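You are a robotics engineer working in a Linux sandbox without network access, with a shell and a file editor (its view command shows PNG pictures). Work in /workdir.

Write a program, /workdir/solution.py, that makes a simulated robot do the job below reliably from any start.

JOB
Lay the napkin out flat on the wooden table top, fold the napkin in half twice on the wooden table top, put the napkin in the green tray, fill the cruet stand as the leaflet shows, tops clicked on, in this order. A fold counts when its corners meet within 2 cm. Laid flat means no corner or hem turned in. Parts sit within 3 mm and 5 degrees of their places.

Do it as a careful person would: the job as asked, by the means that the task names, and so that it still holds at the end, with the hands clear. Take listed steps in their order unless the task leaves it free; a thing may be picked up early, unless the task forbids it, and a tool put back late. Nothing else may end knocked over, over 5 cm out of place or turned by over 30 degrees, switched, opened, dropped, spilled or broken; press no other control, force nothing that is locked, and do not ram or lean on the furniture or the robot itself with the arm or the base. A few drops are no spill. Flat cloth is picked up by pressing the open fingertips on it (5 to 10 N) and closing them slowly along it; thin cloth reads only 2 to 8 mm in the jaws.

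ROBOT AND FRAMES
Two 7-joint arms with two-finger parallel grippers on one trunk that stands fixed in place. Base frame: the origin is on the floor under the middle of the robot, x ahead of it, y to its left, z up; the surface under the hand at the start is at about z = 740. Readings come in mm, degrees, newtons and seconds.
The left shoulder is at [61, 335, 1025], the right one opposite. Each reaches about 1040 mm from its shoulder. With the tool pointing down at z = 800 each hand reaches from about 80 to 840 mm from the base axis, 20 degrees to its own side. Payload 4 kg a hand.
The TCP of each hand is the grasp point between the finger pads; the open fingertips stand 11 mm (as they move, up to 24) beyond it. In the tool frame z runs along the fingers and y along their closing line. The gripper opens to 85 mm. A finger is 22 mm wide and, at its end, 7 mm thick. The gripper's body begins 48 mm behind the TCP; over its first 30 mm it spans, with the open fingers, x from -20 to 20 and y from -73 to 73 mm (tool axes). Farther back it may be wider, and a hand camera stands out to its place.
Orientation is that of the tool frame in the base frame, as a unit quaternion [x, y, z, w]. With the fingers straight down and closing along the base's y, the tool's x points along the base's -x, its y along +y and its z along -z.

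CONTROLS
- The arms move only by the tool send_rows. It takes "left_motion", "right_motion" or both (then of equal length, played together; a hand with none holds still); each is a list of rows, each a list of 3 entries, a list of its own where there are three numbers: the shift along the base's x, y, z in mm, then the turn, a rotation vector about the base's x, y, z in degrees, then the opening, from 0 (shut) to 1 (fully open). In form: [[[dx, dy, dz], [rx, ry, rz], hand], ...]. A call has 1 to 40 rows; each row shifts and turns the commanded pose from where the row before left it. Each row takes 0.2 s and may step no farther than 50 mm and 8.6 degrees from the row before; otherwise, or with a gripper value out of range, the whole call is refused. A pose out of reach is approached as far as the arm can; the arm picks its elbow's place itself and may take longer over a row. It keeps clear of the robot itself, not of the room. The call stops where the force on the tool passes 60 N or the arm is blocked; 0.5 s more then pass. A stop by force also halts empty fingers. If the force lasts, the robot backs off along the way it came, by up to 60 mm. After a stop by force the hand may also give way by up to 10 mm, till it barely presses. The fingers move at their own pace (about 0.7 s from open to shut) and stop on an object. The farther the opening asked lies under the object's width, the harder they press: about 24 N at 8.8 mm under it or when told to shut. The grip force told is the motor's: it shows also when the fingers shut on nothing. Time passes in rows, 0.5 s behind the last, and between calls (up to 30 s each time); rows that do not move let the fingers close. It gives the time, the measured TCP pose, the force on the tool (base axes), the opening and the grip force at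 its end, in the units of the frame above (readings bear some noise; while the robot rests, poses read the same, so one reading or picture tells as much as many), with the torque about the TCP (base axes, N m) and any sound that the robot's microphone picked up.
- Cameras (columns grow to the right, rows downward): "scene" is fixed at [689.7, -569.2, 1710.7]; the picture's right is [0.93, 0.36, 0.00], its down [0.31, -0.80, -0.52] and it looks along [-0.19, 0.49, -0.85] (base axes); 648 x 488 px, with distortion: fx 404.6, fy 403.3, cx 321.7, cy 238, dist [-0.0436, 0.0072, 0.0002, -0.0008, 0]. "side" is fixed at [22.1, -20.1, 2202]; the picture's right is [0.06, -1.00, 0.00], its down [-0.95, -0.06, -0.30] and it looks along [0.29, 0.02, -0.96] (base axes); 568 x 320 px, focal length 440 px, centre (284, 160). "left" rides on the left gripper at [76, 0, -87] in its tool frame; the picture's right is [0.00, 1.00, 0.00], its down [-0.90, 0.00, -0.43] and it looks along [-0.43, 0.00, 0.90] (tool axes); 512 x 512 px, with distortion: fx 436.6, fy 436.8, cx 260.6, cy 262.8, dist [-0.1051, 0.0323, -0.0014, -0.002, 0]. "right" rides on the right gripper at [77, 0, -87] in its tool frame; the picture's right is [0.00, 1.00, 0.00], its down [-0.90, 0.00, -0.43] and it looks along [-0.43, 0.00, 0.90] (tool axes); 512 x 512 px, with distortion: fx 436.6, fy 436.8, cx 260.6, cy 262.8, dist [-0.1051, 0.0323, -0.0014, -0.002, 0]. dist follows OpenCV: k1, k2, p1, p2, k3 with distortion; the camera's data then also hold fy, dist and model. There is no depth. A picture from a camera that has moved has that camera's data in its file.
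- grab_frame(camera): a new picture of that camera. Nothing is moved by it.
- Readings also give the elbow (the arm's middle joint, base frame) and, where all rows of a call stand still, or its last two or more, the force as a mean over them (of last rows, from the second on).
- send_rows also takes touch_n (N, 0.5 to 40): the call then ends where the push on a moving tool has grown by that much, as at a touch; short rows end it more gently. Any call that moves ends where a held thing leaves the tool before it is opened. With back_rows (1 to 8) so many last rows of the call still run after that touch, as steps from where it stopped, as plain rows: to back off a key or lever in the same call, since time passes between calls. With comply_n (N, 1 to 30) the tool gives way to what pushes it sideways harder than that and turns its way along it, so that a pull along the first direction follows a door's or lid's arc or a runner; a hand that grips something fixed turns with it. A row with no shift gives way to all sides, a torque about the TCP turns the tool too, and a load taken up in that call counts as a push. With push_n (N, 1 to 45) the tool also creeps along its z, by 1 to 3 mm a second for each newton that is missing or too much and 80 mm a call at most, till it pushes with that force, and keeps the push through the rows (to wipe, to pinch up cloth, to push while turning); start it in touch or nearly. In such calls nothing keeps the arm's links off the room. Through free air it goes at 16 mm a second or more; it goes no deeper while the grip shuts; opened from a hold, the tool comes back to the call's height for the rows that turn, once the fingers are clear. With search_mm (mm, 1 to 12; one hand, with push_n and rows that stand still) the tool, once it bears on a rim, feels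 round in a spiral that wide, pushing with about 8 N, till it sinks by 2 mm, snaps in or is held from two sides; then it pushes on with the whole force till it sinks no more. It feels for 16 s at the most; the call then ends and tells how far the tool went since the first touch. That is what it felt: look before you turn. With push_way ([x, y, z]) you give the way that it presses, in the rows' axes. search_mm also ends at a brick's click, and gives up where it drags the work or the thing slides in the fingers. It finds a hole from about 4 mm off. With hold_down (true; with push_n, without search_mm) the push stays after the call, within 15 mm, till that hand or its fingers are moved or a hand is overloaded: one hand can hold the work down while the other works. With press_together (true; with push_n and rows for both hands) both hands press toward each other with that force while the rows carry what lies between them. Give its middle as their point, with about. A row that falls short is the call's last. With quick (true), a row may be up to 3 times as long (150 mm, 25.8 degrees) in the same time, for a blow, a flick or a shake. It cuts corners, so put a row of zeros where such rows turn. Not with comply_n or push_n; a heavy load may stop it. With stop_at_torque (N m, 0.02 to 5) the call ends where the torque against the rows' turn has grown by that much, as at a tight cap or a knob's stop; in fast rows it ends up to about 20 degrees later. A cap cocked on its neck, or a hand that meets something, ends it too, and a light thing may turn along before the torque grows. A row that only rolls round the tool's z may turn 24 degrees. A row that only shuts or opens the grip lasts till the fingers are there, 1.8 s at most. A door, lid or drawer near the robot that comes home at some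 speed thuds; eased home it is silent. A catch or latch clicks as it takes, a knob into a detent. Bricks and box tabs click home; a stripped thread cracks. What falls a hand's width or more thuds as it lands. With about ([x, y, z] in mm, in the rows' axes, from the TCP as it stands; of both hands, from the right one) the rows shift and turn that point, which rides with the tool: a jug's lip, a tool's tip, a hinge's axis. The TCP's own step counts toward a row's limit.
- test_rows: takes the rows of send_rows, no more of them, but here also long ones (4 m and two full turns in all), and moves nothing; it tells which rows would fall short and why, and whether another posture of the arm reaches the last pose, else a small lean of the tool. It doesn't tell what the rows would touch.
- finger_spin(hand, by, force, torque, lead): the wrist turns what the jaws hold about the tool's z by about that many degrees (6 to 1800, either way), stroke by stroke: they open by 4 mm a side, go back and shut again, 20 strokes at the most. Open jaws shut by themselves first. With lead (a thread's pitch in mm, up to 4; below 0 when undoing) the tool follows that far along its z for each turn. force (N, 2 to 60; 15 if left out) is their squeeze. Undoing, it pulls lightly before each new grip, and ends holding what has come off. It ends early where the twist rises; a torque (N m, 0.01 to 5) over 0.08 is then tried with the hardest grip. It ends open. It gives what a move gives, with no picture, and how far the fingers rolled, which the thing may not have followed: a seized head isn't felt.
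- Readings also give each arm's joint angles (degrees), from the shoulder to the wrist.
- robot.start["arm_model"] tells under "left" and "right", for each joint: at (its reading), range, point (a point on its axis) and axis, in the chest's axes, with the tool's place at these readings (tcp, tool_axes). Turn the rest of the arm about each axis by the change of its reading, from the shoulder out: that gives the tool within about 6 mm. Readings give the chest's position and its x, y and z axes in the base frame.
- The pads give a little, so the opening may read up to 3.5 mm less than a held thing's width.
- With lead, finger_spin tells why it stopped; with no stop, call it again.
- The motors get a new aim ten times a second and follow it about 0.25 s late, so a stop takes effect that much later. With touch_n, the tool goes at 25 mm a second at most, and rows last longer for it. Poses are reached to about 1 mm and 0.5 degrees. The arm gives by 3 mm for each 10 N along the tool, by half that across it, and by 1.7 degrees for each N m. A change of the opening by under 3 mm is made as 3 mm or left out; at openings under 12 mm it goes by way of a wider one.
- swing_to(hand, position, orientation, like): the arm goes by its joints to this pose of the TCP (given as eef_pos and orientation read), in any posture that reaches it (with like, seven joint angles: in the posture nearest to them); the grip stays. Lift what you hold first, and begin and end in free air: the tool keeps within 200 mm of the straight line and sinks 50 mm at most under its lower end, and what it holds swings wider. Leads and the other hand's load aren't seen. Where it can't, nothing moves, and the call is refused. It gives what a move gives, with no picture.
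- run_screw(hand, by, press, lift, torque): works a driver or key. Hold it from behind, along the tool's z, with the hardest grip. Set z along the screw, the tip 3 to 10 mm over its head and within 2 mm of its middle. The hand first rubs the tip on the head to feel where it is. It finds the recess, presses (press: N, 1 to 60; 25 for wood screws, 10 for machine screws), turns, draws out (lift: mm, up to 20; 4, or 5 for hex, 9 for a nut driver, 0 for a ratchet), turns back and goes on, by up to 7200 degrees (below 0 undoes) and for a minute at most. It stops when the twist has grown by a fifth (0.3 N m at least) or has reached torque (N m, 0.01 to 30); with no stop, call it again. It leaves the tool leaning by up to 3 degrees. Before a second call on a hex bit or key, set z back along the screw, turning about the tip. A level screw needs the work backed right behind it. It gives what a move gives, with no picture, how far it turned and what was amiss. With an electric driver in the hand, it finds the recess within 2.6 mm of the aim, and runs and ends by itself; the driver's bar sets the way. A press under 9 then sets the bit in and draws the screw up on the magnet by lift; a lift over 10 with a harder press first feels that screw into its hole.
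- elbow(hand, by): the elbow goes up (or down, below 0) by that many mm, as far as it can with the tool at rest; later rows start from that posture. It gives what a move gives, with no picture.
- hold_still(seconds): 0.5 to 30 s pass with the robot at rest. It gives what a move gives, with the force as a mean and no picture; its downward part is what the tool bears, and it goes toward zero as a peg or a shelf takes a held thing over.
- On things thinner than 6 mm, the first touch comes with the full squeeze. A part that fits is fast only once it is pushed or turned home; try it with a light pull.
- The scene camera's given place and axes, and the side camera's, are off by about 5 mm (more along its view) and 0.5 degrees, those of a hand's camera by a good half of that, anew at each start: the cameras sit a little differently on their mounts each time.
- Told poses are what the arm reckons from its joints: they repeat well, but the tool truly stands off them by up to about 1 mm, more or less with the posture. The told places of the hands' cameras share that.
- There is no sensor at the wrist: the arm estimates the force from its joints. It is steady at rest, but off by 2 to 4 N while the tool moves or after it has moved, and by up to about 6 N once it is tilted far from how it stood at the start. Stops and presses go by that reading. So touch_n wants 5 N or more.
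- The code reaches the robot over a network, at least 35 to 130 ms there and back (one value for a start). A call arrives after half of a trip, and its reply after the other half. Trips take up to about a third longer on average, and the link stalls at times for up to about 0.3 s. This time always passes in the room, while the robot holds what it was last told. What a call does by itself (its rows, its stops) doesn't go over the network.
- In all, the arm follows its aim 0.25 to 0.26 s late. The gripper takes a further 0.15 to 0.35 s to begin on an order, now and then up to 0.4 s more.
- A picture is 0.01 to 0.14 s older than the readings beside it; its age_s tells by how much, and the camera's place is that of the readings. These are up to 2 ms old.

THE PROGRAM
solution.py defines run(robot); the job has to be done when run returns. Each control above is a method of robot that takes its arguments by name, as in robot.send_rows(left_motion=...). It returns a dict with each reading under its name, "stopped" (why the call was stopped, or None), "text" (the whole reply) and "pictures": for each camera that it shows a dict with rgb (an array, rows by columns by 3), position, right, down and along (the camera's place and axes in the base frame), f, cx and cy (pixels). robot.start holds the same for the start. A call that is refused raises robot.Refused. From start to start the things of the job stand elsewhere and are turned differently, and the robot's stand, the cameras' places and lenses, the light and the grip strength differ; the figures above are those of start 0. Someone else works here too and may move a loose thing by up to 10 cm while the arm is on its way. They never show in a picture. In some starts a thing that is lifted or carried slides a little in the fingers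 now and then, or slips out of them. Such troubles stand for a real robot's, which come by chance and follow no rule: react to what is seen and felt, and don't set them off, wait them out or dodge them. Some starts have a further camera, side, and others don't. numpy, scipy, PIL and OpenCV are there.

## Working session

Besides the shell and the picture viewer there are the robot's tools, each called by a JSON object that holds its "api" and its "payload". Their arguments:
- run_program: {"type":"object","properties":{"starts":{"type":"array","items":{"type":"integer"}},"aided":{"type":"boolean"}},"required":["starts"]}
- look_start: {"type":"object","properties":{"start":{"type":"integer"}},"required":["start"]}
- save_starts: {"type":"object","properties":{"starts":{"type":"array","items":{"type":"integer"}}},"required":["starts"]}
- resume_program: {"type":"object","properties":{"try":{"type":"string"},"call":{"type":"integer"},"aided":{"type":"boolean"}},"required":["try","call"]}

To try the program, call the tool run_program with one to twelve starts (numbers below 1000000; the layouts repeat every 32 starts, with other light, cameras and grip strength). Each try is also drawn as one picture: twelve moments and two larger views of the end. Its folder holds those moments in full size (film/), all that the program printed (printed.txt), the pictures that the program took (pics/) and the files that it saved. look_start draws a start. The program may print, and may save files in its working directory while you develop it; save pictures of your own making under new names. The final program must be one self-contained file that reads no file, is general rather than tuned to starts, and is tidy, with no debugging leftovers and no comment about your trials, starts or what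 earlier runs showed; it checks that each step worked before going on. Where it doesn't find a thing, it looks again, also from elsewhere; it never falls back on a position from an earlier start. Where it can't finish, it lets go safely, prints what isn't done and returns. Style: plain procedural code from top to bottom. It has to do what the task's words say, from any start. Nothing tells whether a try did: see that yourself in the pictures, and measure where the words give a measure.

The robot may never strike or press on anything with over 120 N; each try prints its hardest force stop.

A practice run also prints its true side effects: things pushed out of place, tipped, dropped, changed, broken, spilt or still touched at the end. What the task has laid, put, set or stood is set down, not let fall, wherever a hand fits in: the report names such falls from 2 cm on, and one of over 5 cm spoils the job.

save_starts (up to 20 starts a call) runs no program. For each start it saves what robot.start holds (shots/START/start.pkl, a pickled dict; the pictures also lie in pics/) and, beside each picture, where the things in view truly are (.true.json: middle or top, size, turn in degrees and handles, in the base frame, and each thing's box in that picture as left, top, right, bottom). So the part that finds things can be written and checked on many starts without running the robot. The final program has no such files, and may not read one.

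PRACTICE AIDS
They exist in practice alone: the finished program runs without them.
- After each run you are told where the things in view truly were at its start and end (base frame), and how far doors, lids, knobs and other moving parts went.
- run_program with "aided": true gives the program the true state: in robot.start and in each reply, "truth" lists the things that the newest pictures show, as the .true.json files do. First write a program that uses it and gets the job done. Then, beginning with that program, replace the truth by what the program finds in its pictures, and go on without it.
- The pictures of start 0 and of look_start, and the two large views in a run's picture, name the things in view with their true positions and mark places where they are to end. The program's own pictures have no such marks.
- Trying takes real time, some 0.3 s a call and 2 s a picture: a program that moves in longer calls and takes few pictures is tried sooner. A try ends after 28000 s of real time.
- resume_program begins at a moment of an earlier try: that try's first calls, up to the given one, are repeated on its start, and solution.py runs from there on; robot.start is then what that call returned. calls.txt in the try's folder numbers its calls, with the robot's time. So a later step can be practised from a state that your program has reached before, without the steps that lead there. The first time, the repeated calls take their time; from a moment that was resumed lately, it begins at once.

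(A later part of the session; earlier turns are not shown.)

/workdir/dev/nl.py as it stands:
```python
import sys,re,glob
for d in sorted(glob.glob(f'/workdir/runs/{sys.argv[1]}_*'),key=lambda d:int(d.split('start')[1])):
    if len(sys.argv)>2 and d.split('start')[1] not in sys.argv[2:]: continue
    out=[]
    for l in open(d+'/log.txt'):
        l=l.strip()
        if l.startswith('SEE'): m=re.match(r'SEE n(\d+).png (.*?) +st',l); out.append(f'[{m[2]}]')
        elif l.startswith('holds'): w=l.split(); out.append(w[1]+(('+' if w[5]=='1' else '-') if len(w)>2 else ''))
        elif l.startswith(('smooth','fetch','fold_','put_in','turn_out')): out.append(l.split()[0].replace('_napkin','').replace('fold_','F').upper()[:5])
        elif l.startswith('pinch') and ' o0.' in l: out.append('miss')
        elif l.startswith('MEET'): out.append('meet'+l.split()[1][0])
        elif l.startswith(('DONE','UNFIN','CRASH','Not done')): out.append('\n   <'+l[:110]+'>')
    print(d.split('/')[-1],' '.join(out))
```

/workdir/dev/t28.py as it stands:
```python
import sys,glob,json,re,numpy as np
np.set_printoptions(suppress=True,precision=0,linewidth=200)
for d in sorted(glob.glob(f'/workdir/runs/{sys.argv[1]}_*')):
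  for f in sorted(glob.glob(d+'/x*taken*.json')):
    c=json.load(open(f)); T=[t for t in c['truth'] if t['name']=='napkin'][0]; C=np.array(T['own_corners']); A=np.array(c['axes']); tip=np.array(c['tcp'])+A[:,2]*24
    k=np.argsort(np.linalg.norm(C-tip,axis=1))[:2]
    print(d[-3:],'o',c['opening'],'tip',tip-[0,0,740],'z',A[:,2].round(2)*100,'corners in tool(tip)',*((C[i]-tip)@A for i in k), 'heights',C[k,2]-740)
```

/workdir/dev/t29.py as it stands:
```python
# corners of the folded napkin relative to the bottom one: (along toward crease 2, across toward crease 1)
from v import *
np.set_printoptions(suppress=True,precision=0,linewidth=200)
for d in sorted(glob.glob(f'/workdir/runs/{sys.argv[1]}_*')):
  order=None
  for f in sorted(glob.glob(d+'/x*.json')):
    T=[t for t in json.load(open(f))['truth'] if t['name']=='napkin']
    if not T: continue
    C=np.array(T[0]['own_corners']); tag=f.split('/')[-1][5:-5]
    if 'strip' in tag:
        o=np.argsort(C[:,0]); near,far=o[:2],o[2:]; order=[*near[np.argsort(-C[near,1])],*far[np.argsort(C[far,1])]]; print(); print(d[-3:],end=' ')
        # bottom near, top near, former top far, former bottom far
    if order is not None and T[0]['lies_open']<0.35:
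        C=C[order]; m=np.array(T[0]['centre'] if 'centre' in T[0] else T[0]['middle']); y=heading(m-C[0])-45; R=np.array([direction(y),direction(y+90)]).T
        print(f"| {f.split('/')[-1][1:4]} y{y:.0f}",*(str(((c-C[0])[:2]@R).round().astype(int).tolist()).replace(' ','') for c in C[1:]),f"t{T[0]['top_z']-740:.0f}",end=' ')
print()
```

{"api": "run_program", "payload": {"starts": [512,513,515,518,520,521,523,525,527,529,533,535], "aided": true}}

```text
start 512: the program ran to its end; ended at 284 s after 179 calls; force stops 0; side effects: none; picture: runs/081_start512/film.png
truly, at the start (base frame, mm): napkin middle [419.0, 5.0, 757.0], its own corners [[390.0, 35.0, 741.0], [473.0, 78.0, 761.0], [559.0, 19.0, 741.0], [340.0, -84.0, 747.0]], 32% lying open; wooden table top top [635.0, -135.0, 740.0], turned -90.0 degrees; napkin tray top [421.0, 302.0, 745.0], turned -91.0 degrees; cruet stand middle [383.0, -164.0, 761.0], turned 135.0 degrees; oil cruet middle [570.0, -203.0, 802.0], turned -18.0 degrees; vinegar cruet middle [731.0, -324.0, 762.0], turned 91.0 degrees; cheese shaker middle [594.0, -105.0, 776.0], turned -71.0 degrees; chili shaker middle [527.0, -275.0, 784.0], turned -90.0 degrees; pourer middle [403.0, -418.0, 750.0], turned -135.0 degrees; pourer middle [420.0, -472.0, 753.0], turned -115.0 degrees; shaker top middle [510.0, -357.0, 756.0], turned -90.0 degrees; shaker top middle [528.0, -486.0, 748.0], turned 5.0 degrees; white serving board middle [475.0, -275.0, 744.0], turned -90.0 degrees; green tray middle [421.0, 302.0, 751.0], turned -91.0 degrees; cruet leaflet middle [796.0, -44.0, 873.0], turned -90.0 degrees
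truly, at the end (base frame, mm): napkin middle [379.0, 73.0, 743.0], its own corners [[309.0, 0.0, 741.0], [315.0, -1.0, 741.0], [304.0, -5.0, 743.0], [305.0, -2.0, 742.0]], 25% lying open; wooden table top top [635.0, -135.0, 740.0], turned -90.0 degrees; napkin tray top [421.0, 302.0, 745.0], turned -91.0 degrees; cruet stand middle [355.0, -591.0, 753.0], turned 135.0 degrees; oil cruet middle [611.0, -239.0, 802.0], turned -18.0 degrees; vinegar cruet middle [731.0, -324.0, 762.0], turned 91.0 degrees; cheese shaker middle [603.0, -328.0, 784.0], turned -71.0 degrees; chili shaker middle [527.0, -275.0, 784.0], turned -90.0 degrees; pourer middle [403.0, -418.0, 750.0], turned -135.0 degrees; pourer middle [420.0, -472.0, 753.0], turned -115.0 degrees; shaker top middle [510.0, -357.0, 756.0], turned -90.0 degrees; shaker top middle [528.0, -486.0, 748.0], turned 5.0 degrees; green tray middle [421.0, 302.0, 751.0], turned -91.0 degrees; white serving board middle [475.0, -275.0, 744.0], turned -90.0 degrees

start 513: the program ran to its end; ended at 604 s after 318 calls; force stops 0; side effects: none; picture: runs/081_start513/film.png
truly, at the start (base frame, mm): napkin middle [406.0, -82.0, 756.0], its own corners [[376.0, -41.0, 740.0], [430.0, 13.0, 749.0], [500.0, -48.0, 758.0], [328.0, -193.0, 741.0]], 30% lying open; wooden table top top [585.0, -185.0, 740.0], turned -90.0 degrees; napkin tray top [325.0, 255.0, 745.0], turned -80.0 degrees; cruet stand middle [368.0, -278.0, 761.0], turned 176.0 degrees; oil cruet middle [488.0, -160.0, 794.0], turned 160.0 degrees; vinegar cruet middle [542.0, -353.0, 802.0], turned 6.0 degrees; cheese shaker middle [498.0, -258.0, 784.0], turned 101.0 degrees; chili shaker middle [477.0, -325.0, 784.0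], turned -90.0 degrees; pourer middle [355.0, -493.0, 753.0], turned 142.0 degrees; pourer middle [343.0, -533.0, 753.0], turned 161.0 degrees; shaker top middle [447.0, -532.0, 748.0], turned 138.0 degrees; shaker top middle [612.0, -402.0, 752.0], turned 152.0 degrees; white serving board middle [425.0, -325.0, 744.0], turned -90.0 degrees; green tray middle [325.0, 255.0, 751.0], turned -80.0 degrees; cruet leaflet middle [753.0, -129.0, 873.0], turned -83.0 degrees
truly, at the end (base frame, mm): napkin middle [439.0, -56.0, 744.0], its own corners [[591.0, -128.0, 746.0], [308.0, -200.0, 741.0], [289.0, 31.0, 745.0], [580.0, 93.0, 741.0]], 77% lying open; wooden table top top [585.0, -185.0, 740.0], turned -90.0 degrees; napkin tray top [325.0, 255.0, 745.0], turned -80.0 degrees; cruet stand middle [329.0, -601.0, 761.0], turned 177.0 degrees; oil cruet middle [457.0, -410.0, 802.0], turned 160.0 degrees; vinegar cruet middle [542.0, -353.0, 802.0], turned 6.0 degrees; cheese shaker middle [624.0, -321.0, 776.0], turned 101.0 degrees; chili shaker middle [477.0, -325.0, 784.0], turned -90.0 degrees; pourer middle [353.0, -667.0, 752.0], turned 172.0 degrees; pourer middle [354.0, -708.0, 753.0], turned -3.0 degrees; shaker top middle [447.0, -532.0, 748.0], turned 138.0 degrees; shaker top middle [612.0, -402.0, 752.0], turned 152.0 degrees; white serving board middle [425.0, -325.0, 744.0], turned -90.0 degrees

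start 515: the program ran to its end; ended at 634 s after 396 calls; force stops 0; side effects: none; picture: runs/081_start515/film.png
truly, at the start (base frame, mm): napkin middle [454.0, -95.0, 756.0], its own corners [[414.0, -71.0, 740.0], [464.0, -16.0, 741.0], [616.0, -64.0, 742.0], [394.0, -199.0, 741.0]], 34% lying open; wooden table top top [585.0, -235.0, 740.0], turned -90.0 degrees; napkin tray top [356.0, 223.0, 745.0], turned -94.0 degrees; cruet stand middle [308.0, -298.0, 761.0], turned 88.0 degrees; oil cruet middle [578.0, -226.0, 794.0], turned -173.0 degrees; vinegar cruet middle [469.0, -390.0, 802.0], turned -11.0 degrees; cheese shaker middle [480.0, -210.0, 776.0], turned 92.0 degrees; chili shaker middle [667.0, -467.0, 776.0], turned 38.0 degrees; pourer middle [373.0, -429.0, 761.0], turned -103.0 degrees; pourer middle [335.0, -539.0, 753.0], turned -107.0 degrees; shaker top middle [453.0, -556.0, 748.0], turned 115.0 degrees; shaker top middle [542.0, -434.0, 756.0], turned 83.0 degrees; green tray middle [356.0, 223.0, 751.0], turned -94.0 degrees; white serving board middle [425.0, -375.0, 744.0], turned -90.0 degrees; cruet leaflet middle [739.0, -142.0, 873.0], turned -84.0 degrees
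truly, at the end (base frame, mm): napkin middle [405.0, -60.0, 741.0], its own corners [[563.0, 93.0, 741.0], [559.0, -217.0, 741.0], [246.0, -216.0, 741.0], [280.0, 67.0, 741.0]], 97% lying open; wooden table top top [585.0, -235.0, 740.0], turned -90.0 degrees; napkin tray top [356.0, 223.0, 745.0], turned -94.0 degrees; cruet stand middle [306.0, -673.0, 753.0], turned 95.0 degrees; oil cruet middle [561.0, -338.0, 802.0], turned -176.0 degrees; vinegar cruet middle [469.0, -390.0, 802.0], turned -11.0 degrees; cheese shaker middle [437.0, -457.0, 784.0], turned 92.0 degrees; chili shaker middle [667.0, -467.0, 776.0], turned 38.0 degrees; pourer middle [352.0, -424.0, 761.0], turned 171.0 degrees; pourer middle [335.0, -539.0, 753.0], turned -107.0 degrees; shaker top middle [453.0, -556.0, 748.0], turned 115.0 degrees; shaker top middle [542.0, -434.0, 756.0], turned 83.0 degrees; white serving board middle [425.0, -375.0, 744.0], turned -90.0 degrees; cruet leaflet middle [739.0, -142.0, 873.0], turned -84.0 degrees

start 518: the program ran to its end; ended at 634 s after 344 calls; force stops 0; side effects: none; picture: runs/081_start518/film.png
truly, at the start (base frame, mm): napkin middle [417.0, -41.0, 755.0], its own corners [[385.0, -12.0, 741.0], [435.0, 42.0, 748.0], [576.0, -48.0, 741.0], [338.0, -134.0, 741.0]], 35% lying open; wooden table top top [635.0, -235.0, 740.0], turned -90.0 degrees; napkin tray top [388.0, 253.0, 745.0], turned -79.0 degrees; cruet stand middle [350.0, -249.0, 760.0], turned -54.0 degrees; oil cruet middle [610.0, -295.0, 802.0], turned -90.0 degrees; vinegar cruet middle [535.0, -549.0, 794.0], turned -174.0 degrees; cheese shaker middle [575.0, -204.0, 776.0], turned 119.0 degrees; chili shaker middle [653.0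, -544.0, 776.0], turned -101.0 degrees; pourer middle [439.0, -419.0, 761.0], turned -66.0 degrees; pourer middle [368.0, -563.0, 753.0], turned 47.0 degrees; shaker top middle [495.0, -444.0, 756.0], turned 77.0 degrees; shaker top middle [606.0, -408.0, 756.0], turned 47.0 degrees; white serving board middle [475.0, -375.0, 744.0], turned -90.0 degrees; cruet leaflet middle [806.0, -125.0, 873.0], turned -97.0 degrees; green tray middle [388.0, 253.0, 751.0], turned -79.0 degrees
truly, at the end (base frame, mm): napkin middle [484.0, -73.0, 742.0], its own corners [[630.0, 89.0, 741.0], [648.0, -219.0, 742.0], [393.0, -216.0, 741.0], [334.0, 62.0, 760.0]], 94% lying open; wooden table top top [635.0, -235.0, 740.0], turned -90.0 degrees; napkin tray top [388.0, 253.0, 745.0], turned -79.0 degrees; cruet stand middle [450.0, -671.0, 753.0], turned -55.0 degrees; oil cruet middle [546.0, -342.0, 802.0], turned -90.0 degrees; vinegar cruet middle [535.0, -549.0, 794.0], turned -174.0 degrees; cheese shaker middle [467.0, -342.0, 784.0], turned 119.0 degrees; chili shaker middle [653.0, -544.0, 776.0], turned -101.0 degrees; pourer middle [441.0, -418.0, 761.0], turned 23.0 degrees; pourer middle [368.0, -563.0, 753.0], turned 47.0 degrees; shaker top middle [495.0, -444.0, 756.0], turned 77.0 degrees; shaker top middle [606.0, -408.0, 756.0], turned 47.0 degrees; white serving board middle [475.0, -375.0, 744.0], turned -90.0 degrees

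start 520: the program ran to its end; ended at 600 s after 370 calls; force stops 0; side effects: none; picture: runs/081_start520/film.png
truly, at the start (base frame, mm): napkin middle [546.0, -46.0, 759.0], its own corners [[508.0, -17.0, 741.0], [540.0, 32.0, 758.0], [685.0, -20.0, 741.0], [489.0, -123.0, 741.0]], 29% lying open; wooden table top top [685.0, -185.0, 740.0], turned -90.0 degrees; napkin tray top [442.0, 267.0, 745.0], turned -95.0 degrees; cruet stand middle [450.0, -285.0, 761.0], turned -90.0 degrees; oil cruet middle [577.0, -160.0, 794.0], turned -118.0 degrees; vinegar cruet middle [640.0, -330.0, 802.0], turned 167.0 degrees; cheese shaker middle [611.0, -254.0, 784.0], turned -123.0 degrees; chili shaker middle [783.0, -349.0, 776.0], turned 75.0 degrees; pourer middle [381.0, -401.0, 761.0], turned 5.0 degrees; pourer middle [420.0, -418.0, 761.0], turned 98.0 degrees; shaker top middle [558.0, -343.0, 756.0], turned 95.0 degrees; shaker top middle [699.0, -451.0, 752.0], turned -119.0 degrees; white serving board middle [525.0, -325.0, 744.0], turned -90.0 degrees; green tray middle [442.0, 267.0, 751.0], turned -95.0 degrees; cruet leaflet middle [815.0, -85.0, 873.0], turned -90.0 degrees
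truly, at the end (base frame, mm): napkin middle [504.0, -61.0, 741.0], its own corners [[342.0, -210.0, 741.0], [354.0, 102.0, 741.0], [665.0, 85.0, 745.0], [623.0, -197.0, 741.0]], 97% lying open; wooden table top top [685.0, -185.0, 740.0], turned -90.0 degrees; napkin tray top [442.0, 267.0, 745.0], turned -95.0 degrees; cruet stand middle [447.0, -310.0, 761.0], turned -89.0 degrees; oil cruet middle [617.0, -422.0, 802.0], turned -116.0 degrees; vinegar cruet middle [639.0, -344.0, 802.0], turned 169.0 degrees; cheese shaker middle [513.0, -424.0, 784.0], turned -121.0 degrees; chili shaker middle [783.0, -349.0, 776.0], turned 75.0 degrees; pourer middle [383.0, -428.0, 761.0], turned -84.0 degrees; pourer middle [420.0, -442.0, 761.0], turned -170.0 degrees; shaker top middle [558.0, -361.0, 756.0], turned 98.0 degrees; shaker top middle [698.0, -454.0, 753.0], turned -112.0 degrees; white serving board middle [524.0, -345.0, 744.0], turned -88.0 degrees; cruet leaflet middle [815.0, -85.0, 873.0], turned -90.0 degrees

start 521: the program ran to its end; ended at 617 s after 362 calls; force stops 0; side effects: none; picture: runs/081_start521/film.png
truly, at the start (base frame, mm): napkin middle [421.0, -14.0, 755.0], its own corners [[384.0, 25.0, 741.0], [436.0, 79.0, 745.0], [581.0, -14.0, 741.0], [332.0, -116.0, 741.0]], 38% lying open; wooden table top top [585.0, -185.0, 740.0], turned -90.0 degrees; napkin tray top [334.0, 277.0, 745.0], turned -86.0 degrees; cruet stand middle [316.0, -224.0, 761.0], turned 123.0 degrees; oil cruet middle [470.0, -253.0, 802.0], turned 178.0 degrees; vinegar cruet middle [676.0, -335.0, 762.0], turned -85.0 degrees; cheese shaker middle [497.0, -164.0, 776.0], turned 12.0 degrees; chili shaker middle [535.0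, -362.0, 784.0], turned 172.0 degrees; pourer middle [429.0, -542.0, 753.0], turned 128.0 degrees; pourer middle [303.0, -400.0, 761.0], turned 20.0 degrees; shaker top middle [460.0, -407.0, 756.0], turned -90.0 degrees; shaker top middle [600.0, -511.0, 748.0], turned 31.0 degrees; white serving board middle [425.0, -325.0, 744.0], turned -90.0 degrees; green tray middle [334.0, 277.0, 751.0], turned -86.0 degrees; cruet leaflet middle [740.0, -81.0, 873.0], turned -84.0 degrees
truly, at the end (base frame, mm): napkin middle [443.0, -36.0, 741.0], its own corners [[601.0, 122.0, 741.0], [594.0, -189.0, 741.0], [283.0, -191.0, 741.0], [296.0, 115.0, 741.0]], 98% lying open; wooden table top top [585.0, -185.0, 740.0], turned -90.0 degrees; napkin tray top [334.0, 277.0, 745.0], turned -86.0 degrees; cruet stand middle [322.0, -608.0, 753.0], turned 122.0 degrees; oil cruet middle [473.0, -286.0, 802.0], turned 178.0 degrees; vinegar cruet middle [676.0, -335.0, 762.0], turned -85.0 degrees; cheese shaker middle [562.0, -288.0, 784.0], turned 12.0 degrees; chili shaker middle [535.0, -362.0, 784.0], turned 172.0 degrees; pourer middle [429.0, -542.0, 753.0], turned 128.0 degrees; pourer middle [302.0, -397.0, 761.0], turned 106.0 degrees; shaker top middle [460.0, -407.0, 756.0], turned -90.0 degrees; shaker top middle [600.0, -511.0, 748.0], turned 31.0 degrees; white serving board middle [425.0, -325.0, 744.0], turned -90.0 degrees; cruet leaflet middle [740.0, -81.0, 873.0], turned -84.0 degrees

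start 523: the program ran to its end; ended at 714 s after 414 calls; force stops 0; side effects: none; picture: runs/081_start523/film.png
truly, at the start (base frame, mm): napkin middle [485.0, 33.0, 755.0], its own corners [[453.0, 78.0, 740.0], [510.0, 122.0, 743.0], [641.0, 6.0, 741.0], [380.0, -35.0, 741.0]], 37% lying open; wooden table top top [635.0, -135.0, 740.0], turned -90.0 degrees; napkin tray top [395.0, 336.0, 745.0], turned -85.0 degrees; cruet stand middle [382.0, -205.0, 761.0], turned -158.0 degrees; oil cruet middle [597.0, -181.0, 802.0], turned -97.0 degrees; vinegar cruet middle [556.0, -484.0, 794.0], turned -48.0 degrees; cheese shaker middle [572.0, -105.0, 776.0], turned -112.0 degrees; chili shaker middle [686.0, -359.0, 776.0], turned -151.0 degrees; pourer middle [393.0, -444.0, 753.0], turned 23.0 degrees; pourer middle [429.0, -362.0, 761.0], turned 51.0 degrees; shaker top middle [508.0, -355.0, 756.0], turned -92.0 degrees; shaker top middle [511.0, -288.0, 756.0], turned 104.0 degrees; green tray middle [395.0, 336.0, 751.0], turned -85.0 degrees; white serving board middle [476.0, -272.0, 744.0], turned -92.0 degrees; cruet leaflet middle [813.0, -25.0, 873.0], turned -83.0 degrees
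truly, at the end (base frame, mm): napkin middle [400.0, 341.0, 749.0], its own corners [[497.0, 272.0, 750.0], [498.0, 273.0, 746.0], [475.0, 286.0, 748.0], [349.0, 342.0, 756.0]], 27% lying open; wooden table top top [635.0, -135.0, 740.0], turned -90.0 degrees; napkin tray top [411.0, 319.0, 745.0], turned -86.0 degrees; cruet stand middle [464.0, -530.0, 753.0], turned -157.0 degrees; oil cruet middle [601.0, -238.0, 802.0], turned -97.0 degrees; vinegar cruet middle [605.0, -551.0, 763.0], turned 22.0 degrees; cheese shaker middle [593.0, -324.0, 784.0], turned -112.0 degrees; chili shaker middle [686.0, -359.0, 776.0], turned -151.0 degrees; pourer middle [393.0, -444.0, 753.0], turned 23.0 degrees; pourer middle [427.0, -361.0, 761.0], turned 140.0 degrees; shaker top middle [508.0, -355.0, 756.0], turned -92.0 degrees; shaker top middle [511.0, -288.0, 756.0], turned 104.0 degrees; white serving board middle [476.0, -272.0, 744.0], turned -92.0 degrees; green tray middle [411.0, 319.0, 751.0], turned -86.0 degrees

start 525: the program ran to its end; ended at 571 s after 321 calls; force stops 0; side effects: none; picture: runs/081_start525/film.png
truly, at the start (base frame, mm): napkin middle [419.0, -21.0, 755.0], its own corners [[403.0, 23.0, 741.0], [462.0, 61.0, 741.0], [514.0, -36.0, 741.0], [321.0, -90.0, 741.0]], 34% lying open; wooden table top top [585.0, -185.0, 740.0], turned -90.0 degrees; napkin tray top [312.0, 302.0, 745.0], turned -90.0 degrees; cruet stand middle [304.0, -203.0, 760.0], turned -154.0 degrees; oil cruet middle [564.0, -126.0, 794.0], turned 116.0 degrees; vinegar cruet middle [527.0, -484.0, 794.0], turned 85.0 degrees; cheese shaker middle [479.0, -154.0, 776.0], turned 123.0 degrees; chili shaker middle [691.0, -442.0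, 776.0], turned -131.0 degrees; pourer middle [286.0, -336.0, 761.0], turned -58.0 degrees; pourer middle [269.0, -458.0, 753.0], turned -135.0 degrees; shaker top middle [449.0, -503.0, 748.0], turned 22.0 degrees; shaker top middle [658.0, -345.0, 748.0], turned -154.0 degrees; white serving board middle [425.0, -325.0, 744.0], turned -90.0 degrees; cruet leaflet middle [736.0, -88.0, 873.0], turned -89.0 degrees; green tray middle [312.0, 302.0, 751.0], turned -90.0 degrees
truly, at the end (base frame, mm): napkin middle [485.0, 8.0, 751.0], its own corners [[491.0, -36.0, 741.0], [593.0, -35.0, 741.0], [588.0, -10.0, 741.0], [432.0, -14.0, 741.0]], 28% lying open; wooden table top top [585.0, -185.0, 740.0], turned -90.0 degrees; napkin tray top [312.0, 303.0, 745.0], turned -90.0 degrees; cruet stand middle [339.0, -592.0, 753.0], turned -154.0 degrees; oil cruet middle [562.0, -287.0, 802.0], turned 116.0 degrees; vinegar cruet middle [527.0, -484.0, 794.0], turned 85.0 degrees; cheese shaker middle [467.0, -286.0, 784.0], turned 123.0 degrees; chili shaker middle [691.0, -442.0, 776.0], turned -131.0 degrees; pourer middle [288.0, -335.0, 761.0], turned 29.0 degrees; pourer middle [269.0, -458.0, 753.0], turned -135.0 degrees; shaker top middle [449.0, -503.0, 748.0], turned 22.0 degrees; shaker top middle [658.0, -345.0, 748.0], turned -154.0 degrees; white serving board middle [425.0, -325.0, 744.0], turned -90.0 degrees; cruet leaflet middle [739.0, -88.0, 873.0], turned -90.0 degrees

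start 527: the program ran to its end; ended at 561 s after 309 calls; force stops 0; side effects: none; picture: runs/081_start527/film.png
truly, at the start (base frame, mm): napkin middle [517.0, -83.0, 754.0], its own corners [[477.0, -51.0, 741.0], [518.0, 12.0, 741.0], [639.0, -97.0, 741.0], [438.0, -182.0, 741.0]], 37% lying open; wooden table top top [685.0, -235.0, 740.0], turned -90.0 degrees; napkin tray top [448.0, 214.0, 745.0], turned -93.0 degrees; cruet stand middle [450.0, -335.0, 761.0], turned -90.0 degrees; oil cruet middle [615.0, -207.0, 794.0], turned -108.0 degrees; vinegar cruet middle [780.0, -430.0, 794.0], turned 12.0 degrees; cheese shaker middle [676.0, -305.0, 784.0], turned 23.0 degrees; chili shaker middle [567.0, -578.0, 776.0], turned -173.0 degrees; pourer middle [454.0, -444.0, 761.0], turned 174.0 degrees; pourer middle [468.0, -510.0, 752.0], turned -130.0 degrees; shaker top middle [545.0, -448.0, 756.0], turned 101.0 degrees; shaker top middle [569.0, -379.0, 756.0], turned 60.0 degrees; white serving board middle [525.0, -375.0, 744.0], turned -90.0 degrees; green tray middle [448.0, 214.0, 751.0], turned -93.0 degrees; cruet leaflet middle [843.0, -157.0, 873.0], turned -85.0 degrees
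truly, at the end (base frame, mm): napkin middle [483.0, 10.0, 752.0], its own corners [[546.0, 17.0, 741.0], [313.0, 49.0, 741.0], [571.0, 18.0, 766.0], [571.0, 15.0, 743.0]], 32% lying open; wooden table top top [685.0, -235.0, 740.0], turned -90.0 degrees; napkin tray top [448.0, 214.0, 745.0], turned -93.0 degrees; cruet stand middle [450.0, -335.0, 761.0], turned -90.0 degrees; oil cruet middle [659.0, -393.0, 802.0], turned -108.0 degrees; vinegar cruet middle [780.0, -430.0, 794.0], turned 12.0 degrees; cheese shaker middle [637.0, -521.0, 776.0], turned 23.0 degrees; chili shaker middle [567.0, -578.0, 776.0], turned -173.0 degrees; pourer middle [452.0, -443.0, 761.0], turned 155.0 degrees; pourer middle [470.0, -510.0, 751.0], turned -118.0 degrees; shaker top middle [545.0, -448.0, 756.0], turned 101.0 degrees; shaker top middle [569.0, -379.0, 756.0], turned 60.0 degrees; white serving board middle [525.0, -375.0, 744.0], turned -90.0 degrees; green tray middle [448.0, 214.0, 751.0], turned -93.0 degrees

start 529: the program ran to its end; ended at 621 s after 345 calls; force stops 0; side effects: none; picture: runs/081_start529/film.png
truly, at the start (base frame, mm): napkin middle [438.0, -137.0, 754.0], its own corners [[405.0, -104.0, 741.0], [432.0, -39.0, 750.0], [559.0, -101.0, 741.0], [364.0, -230.0, 741.0]], 34% lying open; wooden table top top [585.0, -285.0, 740.0], turned -90.0 degrees; napkin tray top [348.0, 164.0, 745.0], turned -93.0 degrees; cruet stand middle [347.0, -292.0, 760.0], turned 63.0 degrees; oil cruet middle [549.0, -237.0, 762.0], turned -2.0 degrees; vinegar cruet middle [673.0, -580.0, 794.0], turned -160.0 degrees; cheese shaker middle [477.0, -345.0, 784.0], turned -90.0 degrees; chili shaker middle [525.0, -594.0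, 762.0], turned 1.0 degrees; pourer middle [287.0, -427.0, 761.0], turned 86.0 degrees; pourer middle [395.0, -447.0, 761.0], turned 38.0 degrees; shaker top middle [447.0, -461.0, 756.0], turned 10.0 degrees; shaker top middle [652.0, -462.0, 748.0], turned 172.0 degrees; green tray middle [348.0, 164.0, 751.0], turned -93.0 degrees; white serving board middle [425.0, -425.0, 744.0], turned -90.0 degrees
truly, at the end (base frame, mm): napkin middle [461.0, -103.0, 742.0], its own corners [[599.0, -274.0, 741.0], [294.0, -239.0, 741.0], [320.0, 53.0, 744.0], [598.0, 13.0, 740.0]], 95% lying open; wooden table top top [585.0, -285.0, 740.0], turned -90.0 degrees; napkin tray top [348.0, 165.0, 745.0], turned -92.0 degrees; cruet stand middle [344.0, -646.0, 753.0], turned 62.0 degrees; oil cruet middle [537.0, -429.0, 771.0], turned -2.0 degrees; vinegar cruet middle [673.0, -580.0, 794.0], turned -160.0 degrees; cheese shaker middle [467.0, -389.0, 784.0], turned -92.0 degrees; chili shaker middle [525.0, -594.0, 762.0], turned 1.0 degrees; pourer middle [287.0, -427.0, 761.0], turned 86.0 degrees; pourer middle [395.0, -447.0, 761.0], turned 38.0 degrees; shaker top middle [447.0, -461.0, 756.0], turned 10.0 degrees; shaker top middle [652.0, -462.0, 748.0], turned 172.0 degrees; white serving board middle [425.0, -425.0, 744.0], turned -90.0 degrees; cruet leaflet middle [754.0, -182.0, 873.0], turned -84.0 degrees; green tray middle [348.0, 165.0, 751.0], turned -92.0 degrees

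start 533: the program ran to its end; ended at 553 s after 308 calls; force stops 1, the hardest at 64 N; side effects: napkin on the floor; picture: runs/081_start533/film.png
truly, at the start (base frame, mm): napkin middle [448.0, -28.0, 754.0], its own corners [[425.0, 10.0, 741.0], [473.0, 49.0, 769.0], [588.0, -18.0, 741.0], [373.0, -118.0, 741.0]], 34% lying open; wooden table top top [685.0, -185.0, 740.0], turned -90.0 degrees; napkin tray top [458.0, 308.0, 745.0], turned -88.0 degrees; cruet stand middle [450.0, -285.0, 761.0], turned -90.0 degrees; oil cruet middle [557.0, -149.0, 794.0], turned -166.0 degrees; vinegar cruet middle [580.0, -523.0, 794.0], turned -85.0 degrees; cheese shaker middle [644.0, -231.0, 784.0], turned 170.0 degrees; chili shaker middle [562.0, -319.0, 784.0], turned 56.0 degrees; pourer middle [503.0, -527.0, 753.0], turned 74.0 degrees; pourer middle [440.0, -530.0, 753.0], turned 68.0 degrees; shaker top middle [549.0, -422.0, 756.0], turned 5.0 degrees; shaker top middle [764.0, -344.0, 748.0], turned -21.0 degrees; white serving board middle [525.0, -325.0, 744.0], turned -90.0 degrees; green tray middle [458.0, 308.0, 751.0], turned -88.0 degrees
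truly, at the end (base frame, mm): napkin middle [258.0, 154.0, 22.0], its own corners [[251.0, 148.0, 18.0], [197.0, 246.0, 17.0], [368.0, 102.0, 1.0], [425.0, 115.0, 2.0]], 39% lying open; wooden table top top [685.0, -185.0, 740.0], turned -90.0 degrees; napkin tray top [458.0, 308.0, 745.0], turned -88.0 degrees; cruet stand middle [450.0, -285.0, 761.0], turned -90.0 degrees; oil cruet middle [651.0, -324.0, 802.0], turned -166.0 degrees; vinegar cruet middle [580.0, -523.0, 794.0], turned -85.0 degrees; cheese shaker middle [644.0, -413.0, 784.0], turned 170.0 degrees; chili shaker middle [562.0, -319.0, 784.0], turned 56.0 degrees; pourer middle [503.0, -527.0, 753.0], turned 74.0 degrees; pourer middle [440.0, -530.0, 753.0], turned 68.0 degrees; shaker top middle [549.0, -422.0, 756.0], turned 5.0 degrees; shaker top middle [764.0, -344.0, 748.0], turned -21.0 degrees; white serving board middle [525.0, -325.0, 744.0], turned -90.0 degrees

start 535: the program ran to its end; ended at 571 s after 327 calls; force stops 0; side effects: none; picture: runs/081_start535/film.png
truly, at the start (base frame, mm): napkin middle [595.0, -207.0, 760.0], its own corners [[559.0, -180.0, 741.0], [609.0, -121.0, 744.0], [732.0, -206.0, 741.0], [509.0, -313.0, 776.0]], 35% lying open; wooden table top top [735.0, -285.0, 740.0], turned -90.0 degrees; napkin tray top [470.0, 215.0, 745.0], turned -84.0 degrees; cruet stand middle [512.0, -316.0, 761.0], turned -91.0 degrees; oil cruet middle [728.0, -238.0, 794.0], turned 130.0 degrees; vinegar cruet middle [847.0, -483.0, 794.0], turned -118.0 degrees; cheese shaker middle [694.0, -348.0, 784.0], turned -133.0 degrees; chili shaker middle [692.0, -611.0, 776.0], turned 51.0 degrees; pourer middle [552.0, -528.0, 761.0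], turned 94.0 degrees; pourer middle [573.0, -433.0, 761.0], turned 142.0 degrees; shaker top middle [610.0, -507.0, 756.0], turned -90.0 degrees; shaker top middle [714.0, -455.0, 756.0], turned 143.0 degrees; green tray middle [470.0, 215.0, 751.0], turned -84.0 degrees; white serving board middle [575.0, -425.0, 744.0], turned -90.0 degrees
truly, at the end (base frame, mm): napkin middle [601.0, -147.0, 744.0], its own corners [[711.0, 35.0, 741.0], [656.0, -221.0, 741.0], [508.0, -207.0, 741.0], [427.0, -72.0, 745.0]], 66% lying open; wooden table top top [735.0, -285.0, 740.0], turned -90.0 degrees; napkin tray top [470.0, 215.0, 745.0], turned -84.0 degrees; cruet stand middle [488.0, -644.0, 753.0], turned -91.0 degrees; oil cruet middle [647.0, -410.0, 802.0], turned 131.0 degrees; vinegar cruet middle [847.0, -483.0, 794.0], turned -118.0 degrees; cheese shaker middle [496.0, -443.0, 784.0], turned -133.0 degrees; chili shaker middle [692.0, -611.0, 776.0], turned 51.0 degrees; pourer middle [552.0, -528.0, 761.0], turned 94.0 degrees; pourer middle [573.0, -433.0, 761.0], turned 142.0 degrees; shaker top middle [610.0, -507.0, 756.0], turned -90.0 degrees; shaker top middle [714.0, -455.0, 756.0], turned 143.0 degrees; white serving board middle [575.0, -425.0, 744.0], turned -90.0 degrees
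```

```bash
cd /workdir; sed -i "s/out.append('meet'+l.split()\[1\]\[0\])/out.append(l.split()[1])/" dev/nl.py; python3 dev/nl.py 081; grep -h VARIANT runs/081_*/log.txt | tr '\n' ' '; echo; python3 dev/t28.py 081; tail -8 runs/081_start512/log.txt; for d in runs/081_*; do grep -A6 "^put_in_tray" $d/log.txt | grep -E "  pinch" | sed "s/^/${d: -3} /"; done; grep "PEEK swung" runs/081_*/log.txt | sed 's/.*start//;s/.log.txt//'; cd dev; python3 t29.py 081
```

```text
081_start512 
   <DONE first_look t15 real 37> [0.32] [0.39] 
   <DONE clear_work_area t100 real 179> [0.39] CC+ [0.95] SMOOT [0.98] SMOOT [0.98] SMOOT SMOOT FFIRS FSECO 
   <CRASH ^^>
081_start513 
   <DONE first_look t16 real 34> [0.3] 
   <DONE clear_work_area t83 real 134> [0.3] CC+ [0.66] CC+ [0.72] Ca+ [0.7] CC- [0.8] CC+ [0.79] SMOOT TURN_ [0.79] SMOOT [0.81] aC+ miss [0.73] CC- miss [0.79] CC+ [0.73] CC+ miss [0.77] 
   <UNFINISHED do_napkin time cap>
081_start515 
   <DONE first_look t15 real 32> [0.35] 
   <DONE clear_work_area t107 real 182> [0.35] CC+ [0.93] SMOOT [0.97] SMOOT SMOOT [0.98] SMOOT [0.98] FFIRS FSECO [0.27 gap 17] est15 [0.27 gap 17] [0.27 gap 18] PUT_I [0.26 gap 11] est12 [0.26 gap 11] None FETCH [0.41] CC- [0.88] SMOOT [0.95] CC+ [0.94] SMOOT [0.97] TURN_ [1.0] SMOOT [1.0] TURN_ [0.97] SMOOT SMOOT 
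   <UNFINISHED do_napkin time cap>
081_start518 
   <DONE first_look t14 real 34> [0.35] 
   <DONE clear_work_area t86 real 140> [0.35] CC+ [0.94] SMOOT [0.98] SMOOT SMOOT SMOOT FFIRS FSECO [0.26 gap 13] est14 [0.26 gap 13] [0.27 gap 13] PUT_I [0.25 gap 10] [0.25 gap 10] None FETCH [0.49] CC+ [0.58] CC- [0.72] CC+ [0.89] SMOOT [0.94] TURN_ SMOOT [0.94] TURN_ [0.95] SMOOT [0.94] SMOOT 
   <UNFINISHED do_napkin time cap>
081_start520 
   <DONE first_look t15 real 30> [0.29] 
   <DONE clear_work_area t68 real 107> [0.29] CC+ [0.94] SMOOT [0.97] TURN_ SMOOT [0.98] TURN_ SMOOT SMOOT [0.98] CC+ miss [0.95] SMOOT [0.97] TURN_ [0.96] SMOOT [0.97] TURN_ [0.95] SMOOT [0.97] SMOOT [0.91] CC- miss [0.97] SMOOT TURN_ [0.97] SMOOT TURN_ [0.96] SMOOT [0.98] SMOOT [0.97] 
   <UNFINISHED do_napkin time cap>
081_start521 
   <DONE first_look t15 real 36> [0.38] 
   <DONE clear_work_area t82 real 133> [0.38] CC+ [0.76] CC- [0.79] CC+ [0.93] SMOOT TURN_ [0.95] CC+ [0.93] SMOOT [0.97] TURN_ [0.98] SMOOT [0.99] TURN_ [0.99] SMOOT SMOOT CC+ [0.9] SMOOT [0.94] TURN_ [0.95] SMOOT TURN_ SMOOT SMOOT CC+ [0.93] SMOOT [0.98] SMOOT [0.98] SMOOT SMOOT 
   <UNFINISHED do_napkin time cap>
081_start523 
   <DONE first_look t14 real 32> [0.37] 
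   <DONE clear_work_area t90 real 144> [0.37] CC+ [0.95] SMOOT [0.97] TURN_ SMOOT [0.97] SMOOT SMOOT FFIRS FSECO [0.25 gap 11] est8 [0.25 gap 11] [0.26 gap 11] PUT_I [0.26 gap 5] est10 [0.26 gap 5] FETCH [0.4 gaps 25,48] CC+ [0.66] CC- [0.95] SMOOT [0.97] SMOOT [0.98] SMOOT SMOOT [0.98] FFIRS FSECO [0.26 gaps 1,9] est11 [0.26 gaps 1,9] [0.26 gaps 1,8] PUT_I [0.27 gaps 1,26] estinf 
   <DONE do_napkin t713 real 1946>
081_start525 
   <DONE first_look t18 real 41> [0.35] 
   <DONE clear_work_area t104 real 164> [0.35] CC+ [0.86] SMOOT [0.91] TURN_ [0.71] CC- [0.92] CC+ [0.96] SMOOT [0.97] SMOOT [0.98] SMOOT SMOOT FFIRS FSECO [0.26 gap 16] est20 [0.26 gap 16] [0.26 gap 16] PUT_I [0.25 gap 16] est17 [0.25 gap 16] FETCH [0.28] 
   <UNFINISHED do_napkin time cap>
081_start527 
   <DONE first_look t14 real 32> [0.37] 
   <DONE clear_work_area t65 real 109> [0.37] CC+ [0.78] CC+ [0.95] SMOOT [0.97] SMOOT [0.98] SMOOT SMOOT FFIRS FSECO [0.26 gap 16] est16 [0.26 gap 16] [0.27 gap 16] PUT_I [0.26 gap 17] [0.26 gap 17] None FETCH [0.58] Ca- [0.62] CC+ [0.76] CC- [0.32 gaps 3,25] 
   <UNFINISHED do_napkin time cap>
081_start529 
   <DONE first_look t14 real 30> [0.34] 
   <DONE clear_work_area t86 real 137> [0.34] CC+ [0.87] CC- [0.97] SMOOT SMOOT SMOOT SMOOT FFIRS FSECO [0.26 gap 12] est10 [0.26 gap 12] [0.26 gap 13] PUT_I [0.25 gap 12] est13 [0.25 gap 12] FETCH [0.42] Ca- [0.56] aa+ [0.74] aC+ [0.81] SMOOT TURN_ [0.91] SMOOT [0.92] TURN_ [0.95] SMOOT SMOOT 
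   <UNFINISHED do_napkin time cap>
081_start533 
   <DONE first_look t14 real 34> [0.34] 
   <DONE clear_work_area t65 real 108> [0.34] CC+ [0.95] SMOOT [0.98] SMOOT SMOOT SMOOT FFIRS FSECO [0.26 gap 16] est10 [0.26 gap 16] [0.26 gap 15] PUT_I [0.25 gap 9] est10 [0.25 gap 9] FETCH [0.2 gap 58] CC+ [0.35] CC- [0.36] Ca- [0.42] aa+ 
   <UNFINISHED do_napkin the napkin was not found>
081_start535 
   <DONE first_look t14 real 34> [0.37] [0.39] 
   <DONE clear_work_area t113 real 208> [0.41] CC+ [0.9] CC- [0.96] SMOOT [0.97] TURN_ SMOOT [1.0] SMOOT SMOOT FFIRS FSECO [0.25 gaps 4,9] est3 [0.25 gaps 4,9] [0.25 gaps 3,9] PUT_I [0.25 gaps 1,13] est22 [0.25 gaps 1,13] FETCH [0.3 gaps 50,51] CC+ [0.59] CC+ miss [0.66] 
   <UNFINISHED do_napkin time cap>
VARIANT (50, 60) VARIANT (50, 60) VARIANT (50, 60) VARIANT (50, 60) VARIANT (66, 78) VARIANT (50, 60) VARIANT (50, 60) VARIANT (50, 60) VARIANT (66, 78) VARIANT (66, 78) VARIANT (66, 78) VARIANT (66, 78) 
512 o 2.0 tip [585.   6.  21.] z [-21.  36. -91.] corners in tool(tip) [ 15.   1. -16.] [ 18.   1. -24.] heights [29. 35.]
515 o 1.9 tip [539. -87.  21.] z [-21.  36. -91.] corners in tool(tip) [ 15.   1. -13.] [ 18.  -1. -16.] heights [26. 28.]
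518 o 2.0 tip [586. -79.  21.] z [-22.  36. -91.] corners in tool(tip) [ 12.   0. -16.] [ 15.  -0. -21.] heights [31. 34.]
523 o 2.0 tip [586.  15.  21.] z [-21.  36. -91.] corners in tool(tip) [ 15.   0. -16.] [ 18.  -0. -26.] heights [30. 37.]
523 o 1.6 tip [585.  20.  21.] z [-22.  36. -91.] corners in tool(tip) [ 19.   1. -24.] [-21.  32.  27.] heights [34.  5.]
525 o 1.9 tip [557. -18.  21.] z [-21.  37. -91.] corners in tool(tip) [ 19.  -1. -11.] [ 19.  -1. -24.] heights [23. 35.]
527 o 2.4 tip [608. -90.  21.] z [-21.  37. -91.] corners in tool(tip) [ 16.  -0. -10.] [ 17.   0. -29.] heights [24. 40.]
529 o 2.0 tip [ 554. -141.   20.] z [-21.  37. -91.] corners in tool(tip) [ 14.   0. -19.] [ 17.  -1. -20.] heights [31. 31.]
533 o 1.9 tip [608. -23.  21.] z [-22.  36. -91.] corners in tool(tip) [ 18.   0. -23.] [ 18.  -0. -27.] heights [34. 38.]
535 o 1.6 tip [ 660. -117.   20.] z [-22.  37. -90.] corners in tool(tip) [ 16.   0. -24.] [-8. 46. 23.] heights [35.  3.]
    r=getattr(s.r,name)(**k); X['calls']+=1
    return self._answer()
           ~~~~~~~~~~~~^^
Refused: it found no way there; nothing moved

515   pinch 60 l yaw 27 lean 3 o3.0
518   pinch 60 l yaw 41 lean 3 o2.8
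523   pinch 60 l yaw 35 lean 3 o2.8
523   pinch 60 l yaw 35 lean 3 o1.6
525   pinch 60 l yaw 31 lean 3 o3.5
527   pinch 78 l yaw 30 lean 3 o3.8
529   pinch 78 l yaw 29 lean 3 o4.0
533   pinch 78 l yaw 33 lean 3 o3.7
535   pinch 78 l yaw 39 lean 3 o3.1
512:  PEEK swung x023 [[312, -5, 1], [319, -4, 1], [319, -13, 31], [324, -10, 24]] top 776.0 [2.3, 2.0]
515:  PEEK swung x025 [[249, -92, 1], [254, -90, 1], [276, -105, 28], [277, -102, 23]] top 776.0 [2.2, 1.9]
518:  PEEK swung x020 [[299, -88, 1], [307, -86, 1], [320, -101, 30], [322, -97, 24]] top 777.0 [2.0, 2.0]
523:  PEEK swung x021 [[316, 2, 6], [317, 5, 1], [320, -5, 31], [326, -1, 22]] top 776.0 [2.4, 2.0]
523:  PEEK swung x050 [[309, 12, 2], [309, 13, 1], [319, -1, 29], [381, 140, 14]] top 775.0 [2.0, 1.6]
525:  PEEK swung x036 [[281, -24, 1], [299, -35, 20], [292, -29, 29], [284, -26, 5]] top 775.0 [1.9, 1.9]
527:  PEEK swung x022 [[340, -96, 33], [331, -102, 7], [330, -93, 6], [347, -105, 20]] top 775.0 [2.1, 2.4]
529:  PEEK swung x020 [[268, -146, 2], [267, -147, 1], [296, -157, 31], [295, -154, 30]] top 778.0 [2.4, 2.0]
533:  PEEK swung x018 [[333, -34, 1], [338, -33, 1], [338, -48, 34], [341, -46, 30]] top 779.0 [2.2, 1.9]
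535:  PEEK swung x030 [[383, -129, 2], [388, -120, 1], [393, -132, 32], [502, 23, 7]] top 777.0 [2.0, 1.6]

512 | 023 y2 [7,1] [12,-5] [7,-8] t36 
515 | 025 y-3 [-5,-2] [24,-11] [23,-14] t36 | 026 y-3 [-4,-6] [4,-14] [7,-16] t16 
515 | 027 y-3 [-4,-6] [7,-16] [4,-14] t16 | 028 y-3 [-4,-6] [7,-16] [4,-14] t16 | 029 y-3 [-4,-6] [7,-16] [4,-14] t16 | 030 y68 [-4,-7] [8,-16] [5,-14] t15 | 031 y69 [2,1] [11,-2] [7,-4] t31 | 032 y69 [2,1] [11,-2] [7,-4] t31 | 033 y69 [2,1] [11,-2] [7,-4] t31 
515 | 034 y70 [-2,-1] [5,-5] [9,-3] t31 
515 
515 
515 
515 
515 
515 
515 
515 
518 | 020 y1 [-8,-2] [15,-11] [13,-15] t37 | 021 y1 [-8,-2] [-3,-8] [-2,-13] t17 
518 | 022 y-1 [5,-6] [6,-11] [8,2] t17 | 023 y-1 [5,-6] [6,-11] [8,2] t17 | 024 y-1 [5,-6] [6,-11] [8,2] t17 | 025 y83 [5,-6] [7,-10] [8,2] t16 | 026 y81 [4,-5] [6,-8] [1,-5] t33 | 027 y81 [4,-5] [6,-8] [1,-5] t33 | 028 y81 [4,-5] [6,-8] [1,-5] t33 
518 | 029 y81 [1,-5] [4,-5] [6,-8] t33 
518 
518 
518 
518 
518 
518 
518 
518 
523 | 021 y5 [-1,-3] [2,-10] [8,-7] t36 | 022 y5 [-2,-3] [-8,-8] [-8,-1] t15 
523 | 023 y3 [1,-7] [6,-1] [8,2] t15 | 024 y3 [1,-7] [6,-1] [8,2] t15 | 025 y3 [1,-7] [6,-1] [8,2] t15 | 026 y78 [0,-7] [6,-2] [7,1] t15 | 027 y92 [4,0] [4,-3] [1,-3] t19 | 028 y92 [4,0] [4,-3] [1,-3] t19 | 029 y92 [4,0] [4,-3] [1,-3] t19 
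523 | 030 y94 [-4,0] [-3,-3] [0,-3] t19 
523 
523 
523 
523 
523 
523 
523 | 050 y2 [0,-1] [10,-14] [75,125] t35 | 051 y1 [0,-1] [1,-10] [76,125] t20 
523 | 052 y1 [0,-1] [1,-10] [76,125] t20 | 053 y1 [0,-1] [1,-10] [76,125] t20 | 054 y1 [0,-1] [1,-10] [76,125] t20 | 055 y79 [-1,-1] [2,-9] [77,121] t21 | 056 y100 [-1,1] [17,20] [94,134] t25 
525 | 036 y-0 [3,-2] [11,-5] [18,-11] t35 | 037 y0 [2,-2] [-6,-2] [8,-10] t21 
525 | 038 y0 [-6,-2] [8,-10] [2,-2] t21 | 039 y0 [-6,-2] [8,-10] [2,-2] t21 | 040 y0 [-6,-2] [8,-10] [2,-2] t21 | 041 y75 [-6,-3] [9,-10] [3,-2] t21 | 042 y80 [-6,2] [7,-6] [2,-1] t41 | 043 y80 [-6,2] [7,-6] [2,-1] t41 | 044 y80 [-6,2] [7,-6] [2,-1] t41 
525 | 045 y80 [-6,2] [2,-1] [7,-6] t41 | 046 y53 [79,-61] [-18,60] [63,-81] t42 
525 | 047 y-22 [63,2] [157,42] [143,63] t42 
527 | 022 y-1 [1,-9] [10,-3] [17,-12] t35 | 023 y-1 [1,-8] [-11,-3] [4,-9] t20 
527 | 024 y-1 [-11,-3] [4,-9] [1,-8] t20 | 025 y-1 [-11,-3] [4,-9] [1,-8] t20 | 026 y-1 [-11,-3] [4,-9] [1,-8] t20 | 027 y74 [-11,-2] [4,-9] [1,-7] t20 | 028 y70 [-6,6] [11,2] [0,-4] t35 | 029 y70 [-6,6] [11,2] [0,-4] t35 | 030 y70 [-6,6] [11,2] [0,-4] t35 
527 | 031 y70 [-6,6] [0,-4] [11,2] t35 
527 
527 
527 | 039 y-58 [151,180] [166,201] [163,202] t44 | 040 y-58 [151,180] [166,201] [163,202] t44 
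527 | 041 y-58 [151,180] [166,201] [163,202] t44 
529 | 020 y-4 [-1,-1] [27,-6] [29,-9] t38 | 021 y-6 [-1,-1] [3,-3] [9,-8] t24 
529 | 022 y-6 [-1,-1] [9,-8] [3,-3] t24 | 023 y-6 [-1,-1] [9,-8] [3,-3] t24 | 024 y-6 [-1,-1] [9,-8] [3,-3] t24 | 025 y70 [-1,0] [9,-8] [3,-3] t24 | 026 y67 [1,-2] [12,-2] [5,0] t38 | 027 y67 [1,-2] [12,-2] [5,0] t38 | 028 y67 [1,-2] [12,-2] [5,0] t38 
529 | 029 y67 [1,-2] [5,0] [12,-2] t38 
529 
529 
529 
529 
529 
529 
529 
533 | 018 y1 [5,1] [8,-12] [5,-14] t39 | 019 y1 [5,0] [-6,-8] [-7,-10] t16 
533 | 020 y1 [-1,-2] [6,8] [11,8] t16 | 021 y1 [-1,-2] [6,8] [11,8] t16 | 022 y1 [-1,-2] [6,8] [11,8] t16 | 023 y78 [-1,-1] [5,8] [11,8] t16 | 024 y77 [2,2] [6,7] [5,0] t34 | 025 y77 [2,2] [6,7] [5,0] t34 | 026 y77 [2,2] [6,7] [5,0] t34 
533 | 027 y77 [-4,-5] [-5,-7] [0,-7] t34 | 028 y113 [16,-12] [8,-10] [50,30] t41 
533 | 029 y-124 [2,58] [-11,57] [-17,51] t41 
533 
533 
533 
535 | 030 y2 [-5,-9] [5,-12] [119,139] t37 | 031 y2 [-5,-8] [-8,-6] [120,139] t20 
535 | 032 y1 [3,-2] [8,6] [126,147] t20 | 033 y1 [3,-2] [8,6] [126,147] t20 | 034 y1 [3,-2] [8,6] [126,147] t20 | 035 y83 [2,-2] [7,6] [124,146] t19 | 036 y85 [4,-13] [5,-12] [114,140] t27 | 037 y85 [4,-13] [5,-12] [114,140] t27 | 038 y85 [4,-13] [5,-12] [114,140] t27 
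535 | 039 y-81 [145,108] [144,122] [143,121] t27 | 040 y104 [-23,-45] [75,157] [100,113] t47 
535 | 041 y-71 [21,-46] [137,146] [110,104] t47 
535 
535 
```

```bash
cd /workdir; cat dev/story.py; python3 dev/story.py 081 0.62 513 520 521
```

```text
import sys,glob,cv2,numpy as np,os
# story.py RUN SCALE START[:from[:to]] ... [h]
run,scale=sys.argv[1],float(sys.argv[2]); H='h' in sys.argv; rows=[]
for a in sys.argv[3:]:
    if a=='h': continue
    p=a.split(':'); F=sorted(glob.glob(f'/workdir/runs/{run}_start{p[0]}/n*.png')); F=F[int(p[1]) if len(p)>1 else 0:int(p[2]) if len(p)>2 else None]
    row=[]; hs=[]
    for f in F:
        im=cv2.imread(f); cv2.putText(im,p[0]+' '+f[-8:-4],(4,16),0,0.55,(0,255,255),2); row.append(im)
        h=f[:-8]+'h'+f[-7:]; hs.append(cv2.imread(h) if os.path.exists(h) else im*0)
    rows.append(row)
    if H: rows.append(hs)
n=max(map(len,rows)); im=np.vstack([np.hstack(r+[r[0]*0]*(n-len(r))) for r in rows]); cv2.imwrite('/workdir/view/a.png',cv2.resize(im,None,fx=scale,fy=scale,interpolation=cv2.INTER_AREA))
```

View /workdir/view/a.png

```text
read_image /workdir/view/a.png failed: ret.returncode=1, ret.stderr=b'convert: the picture is 4464x744 pixels; each side may be at most 4096\n'
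```

```bash
cd /workdir; python3 dev/story.py 081 0.72 513:0:7 513:7:14 520:0:7 520:7:14 521:0:7 521:7:14
```

```text
(no output)
```

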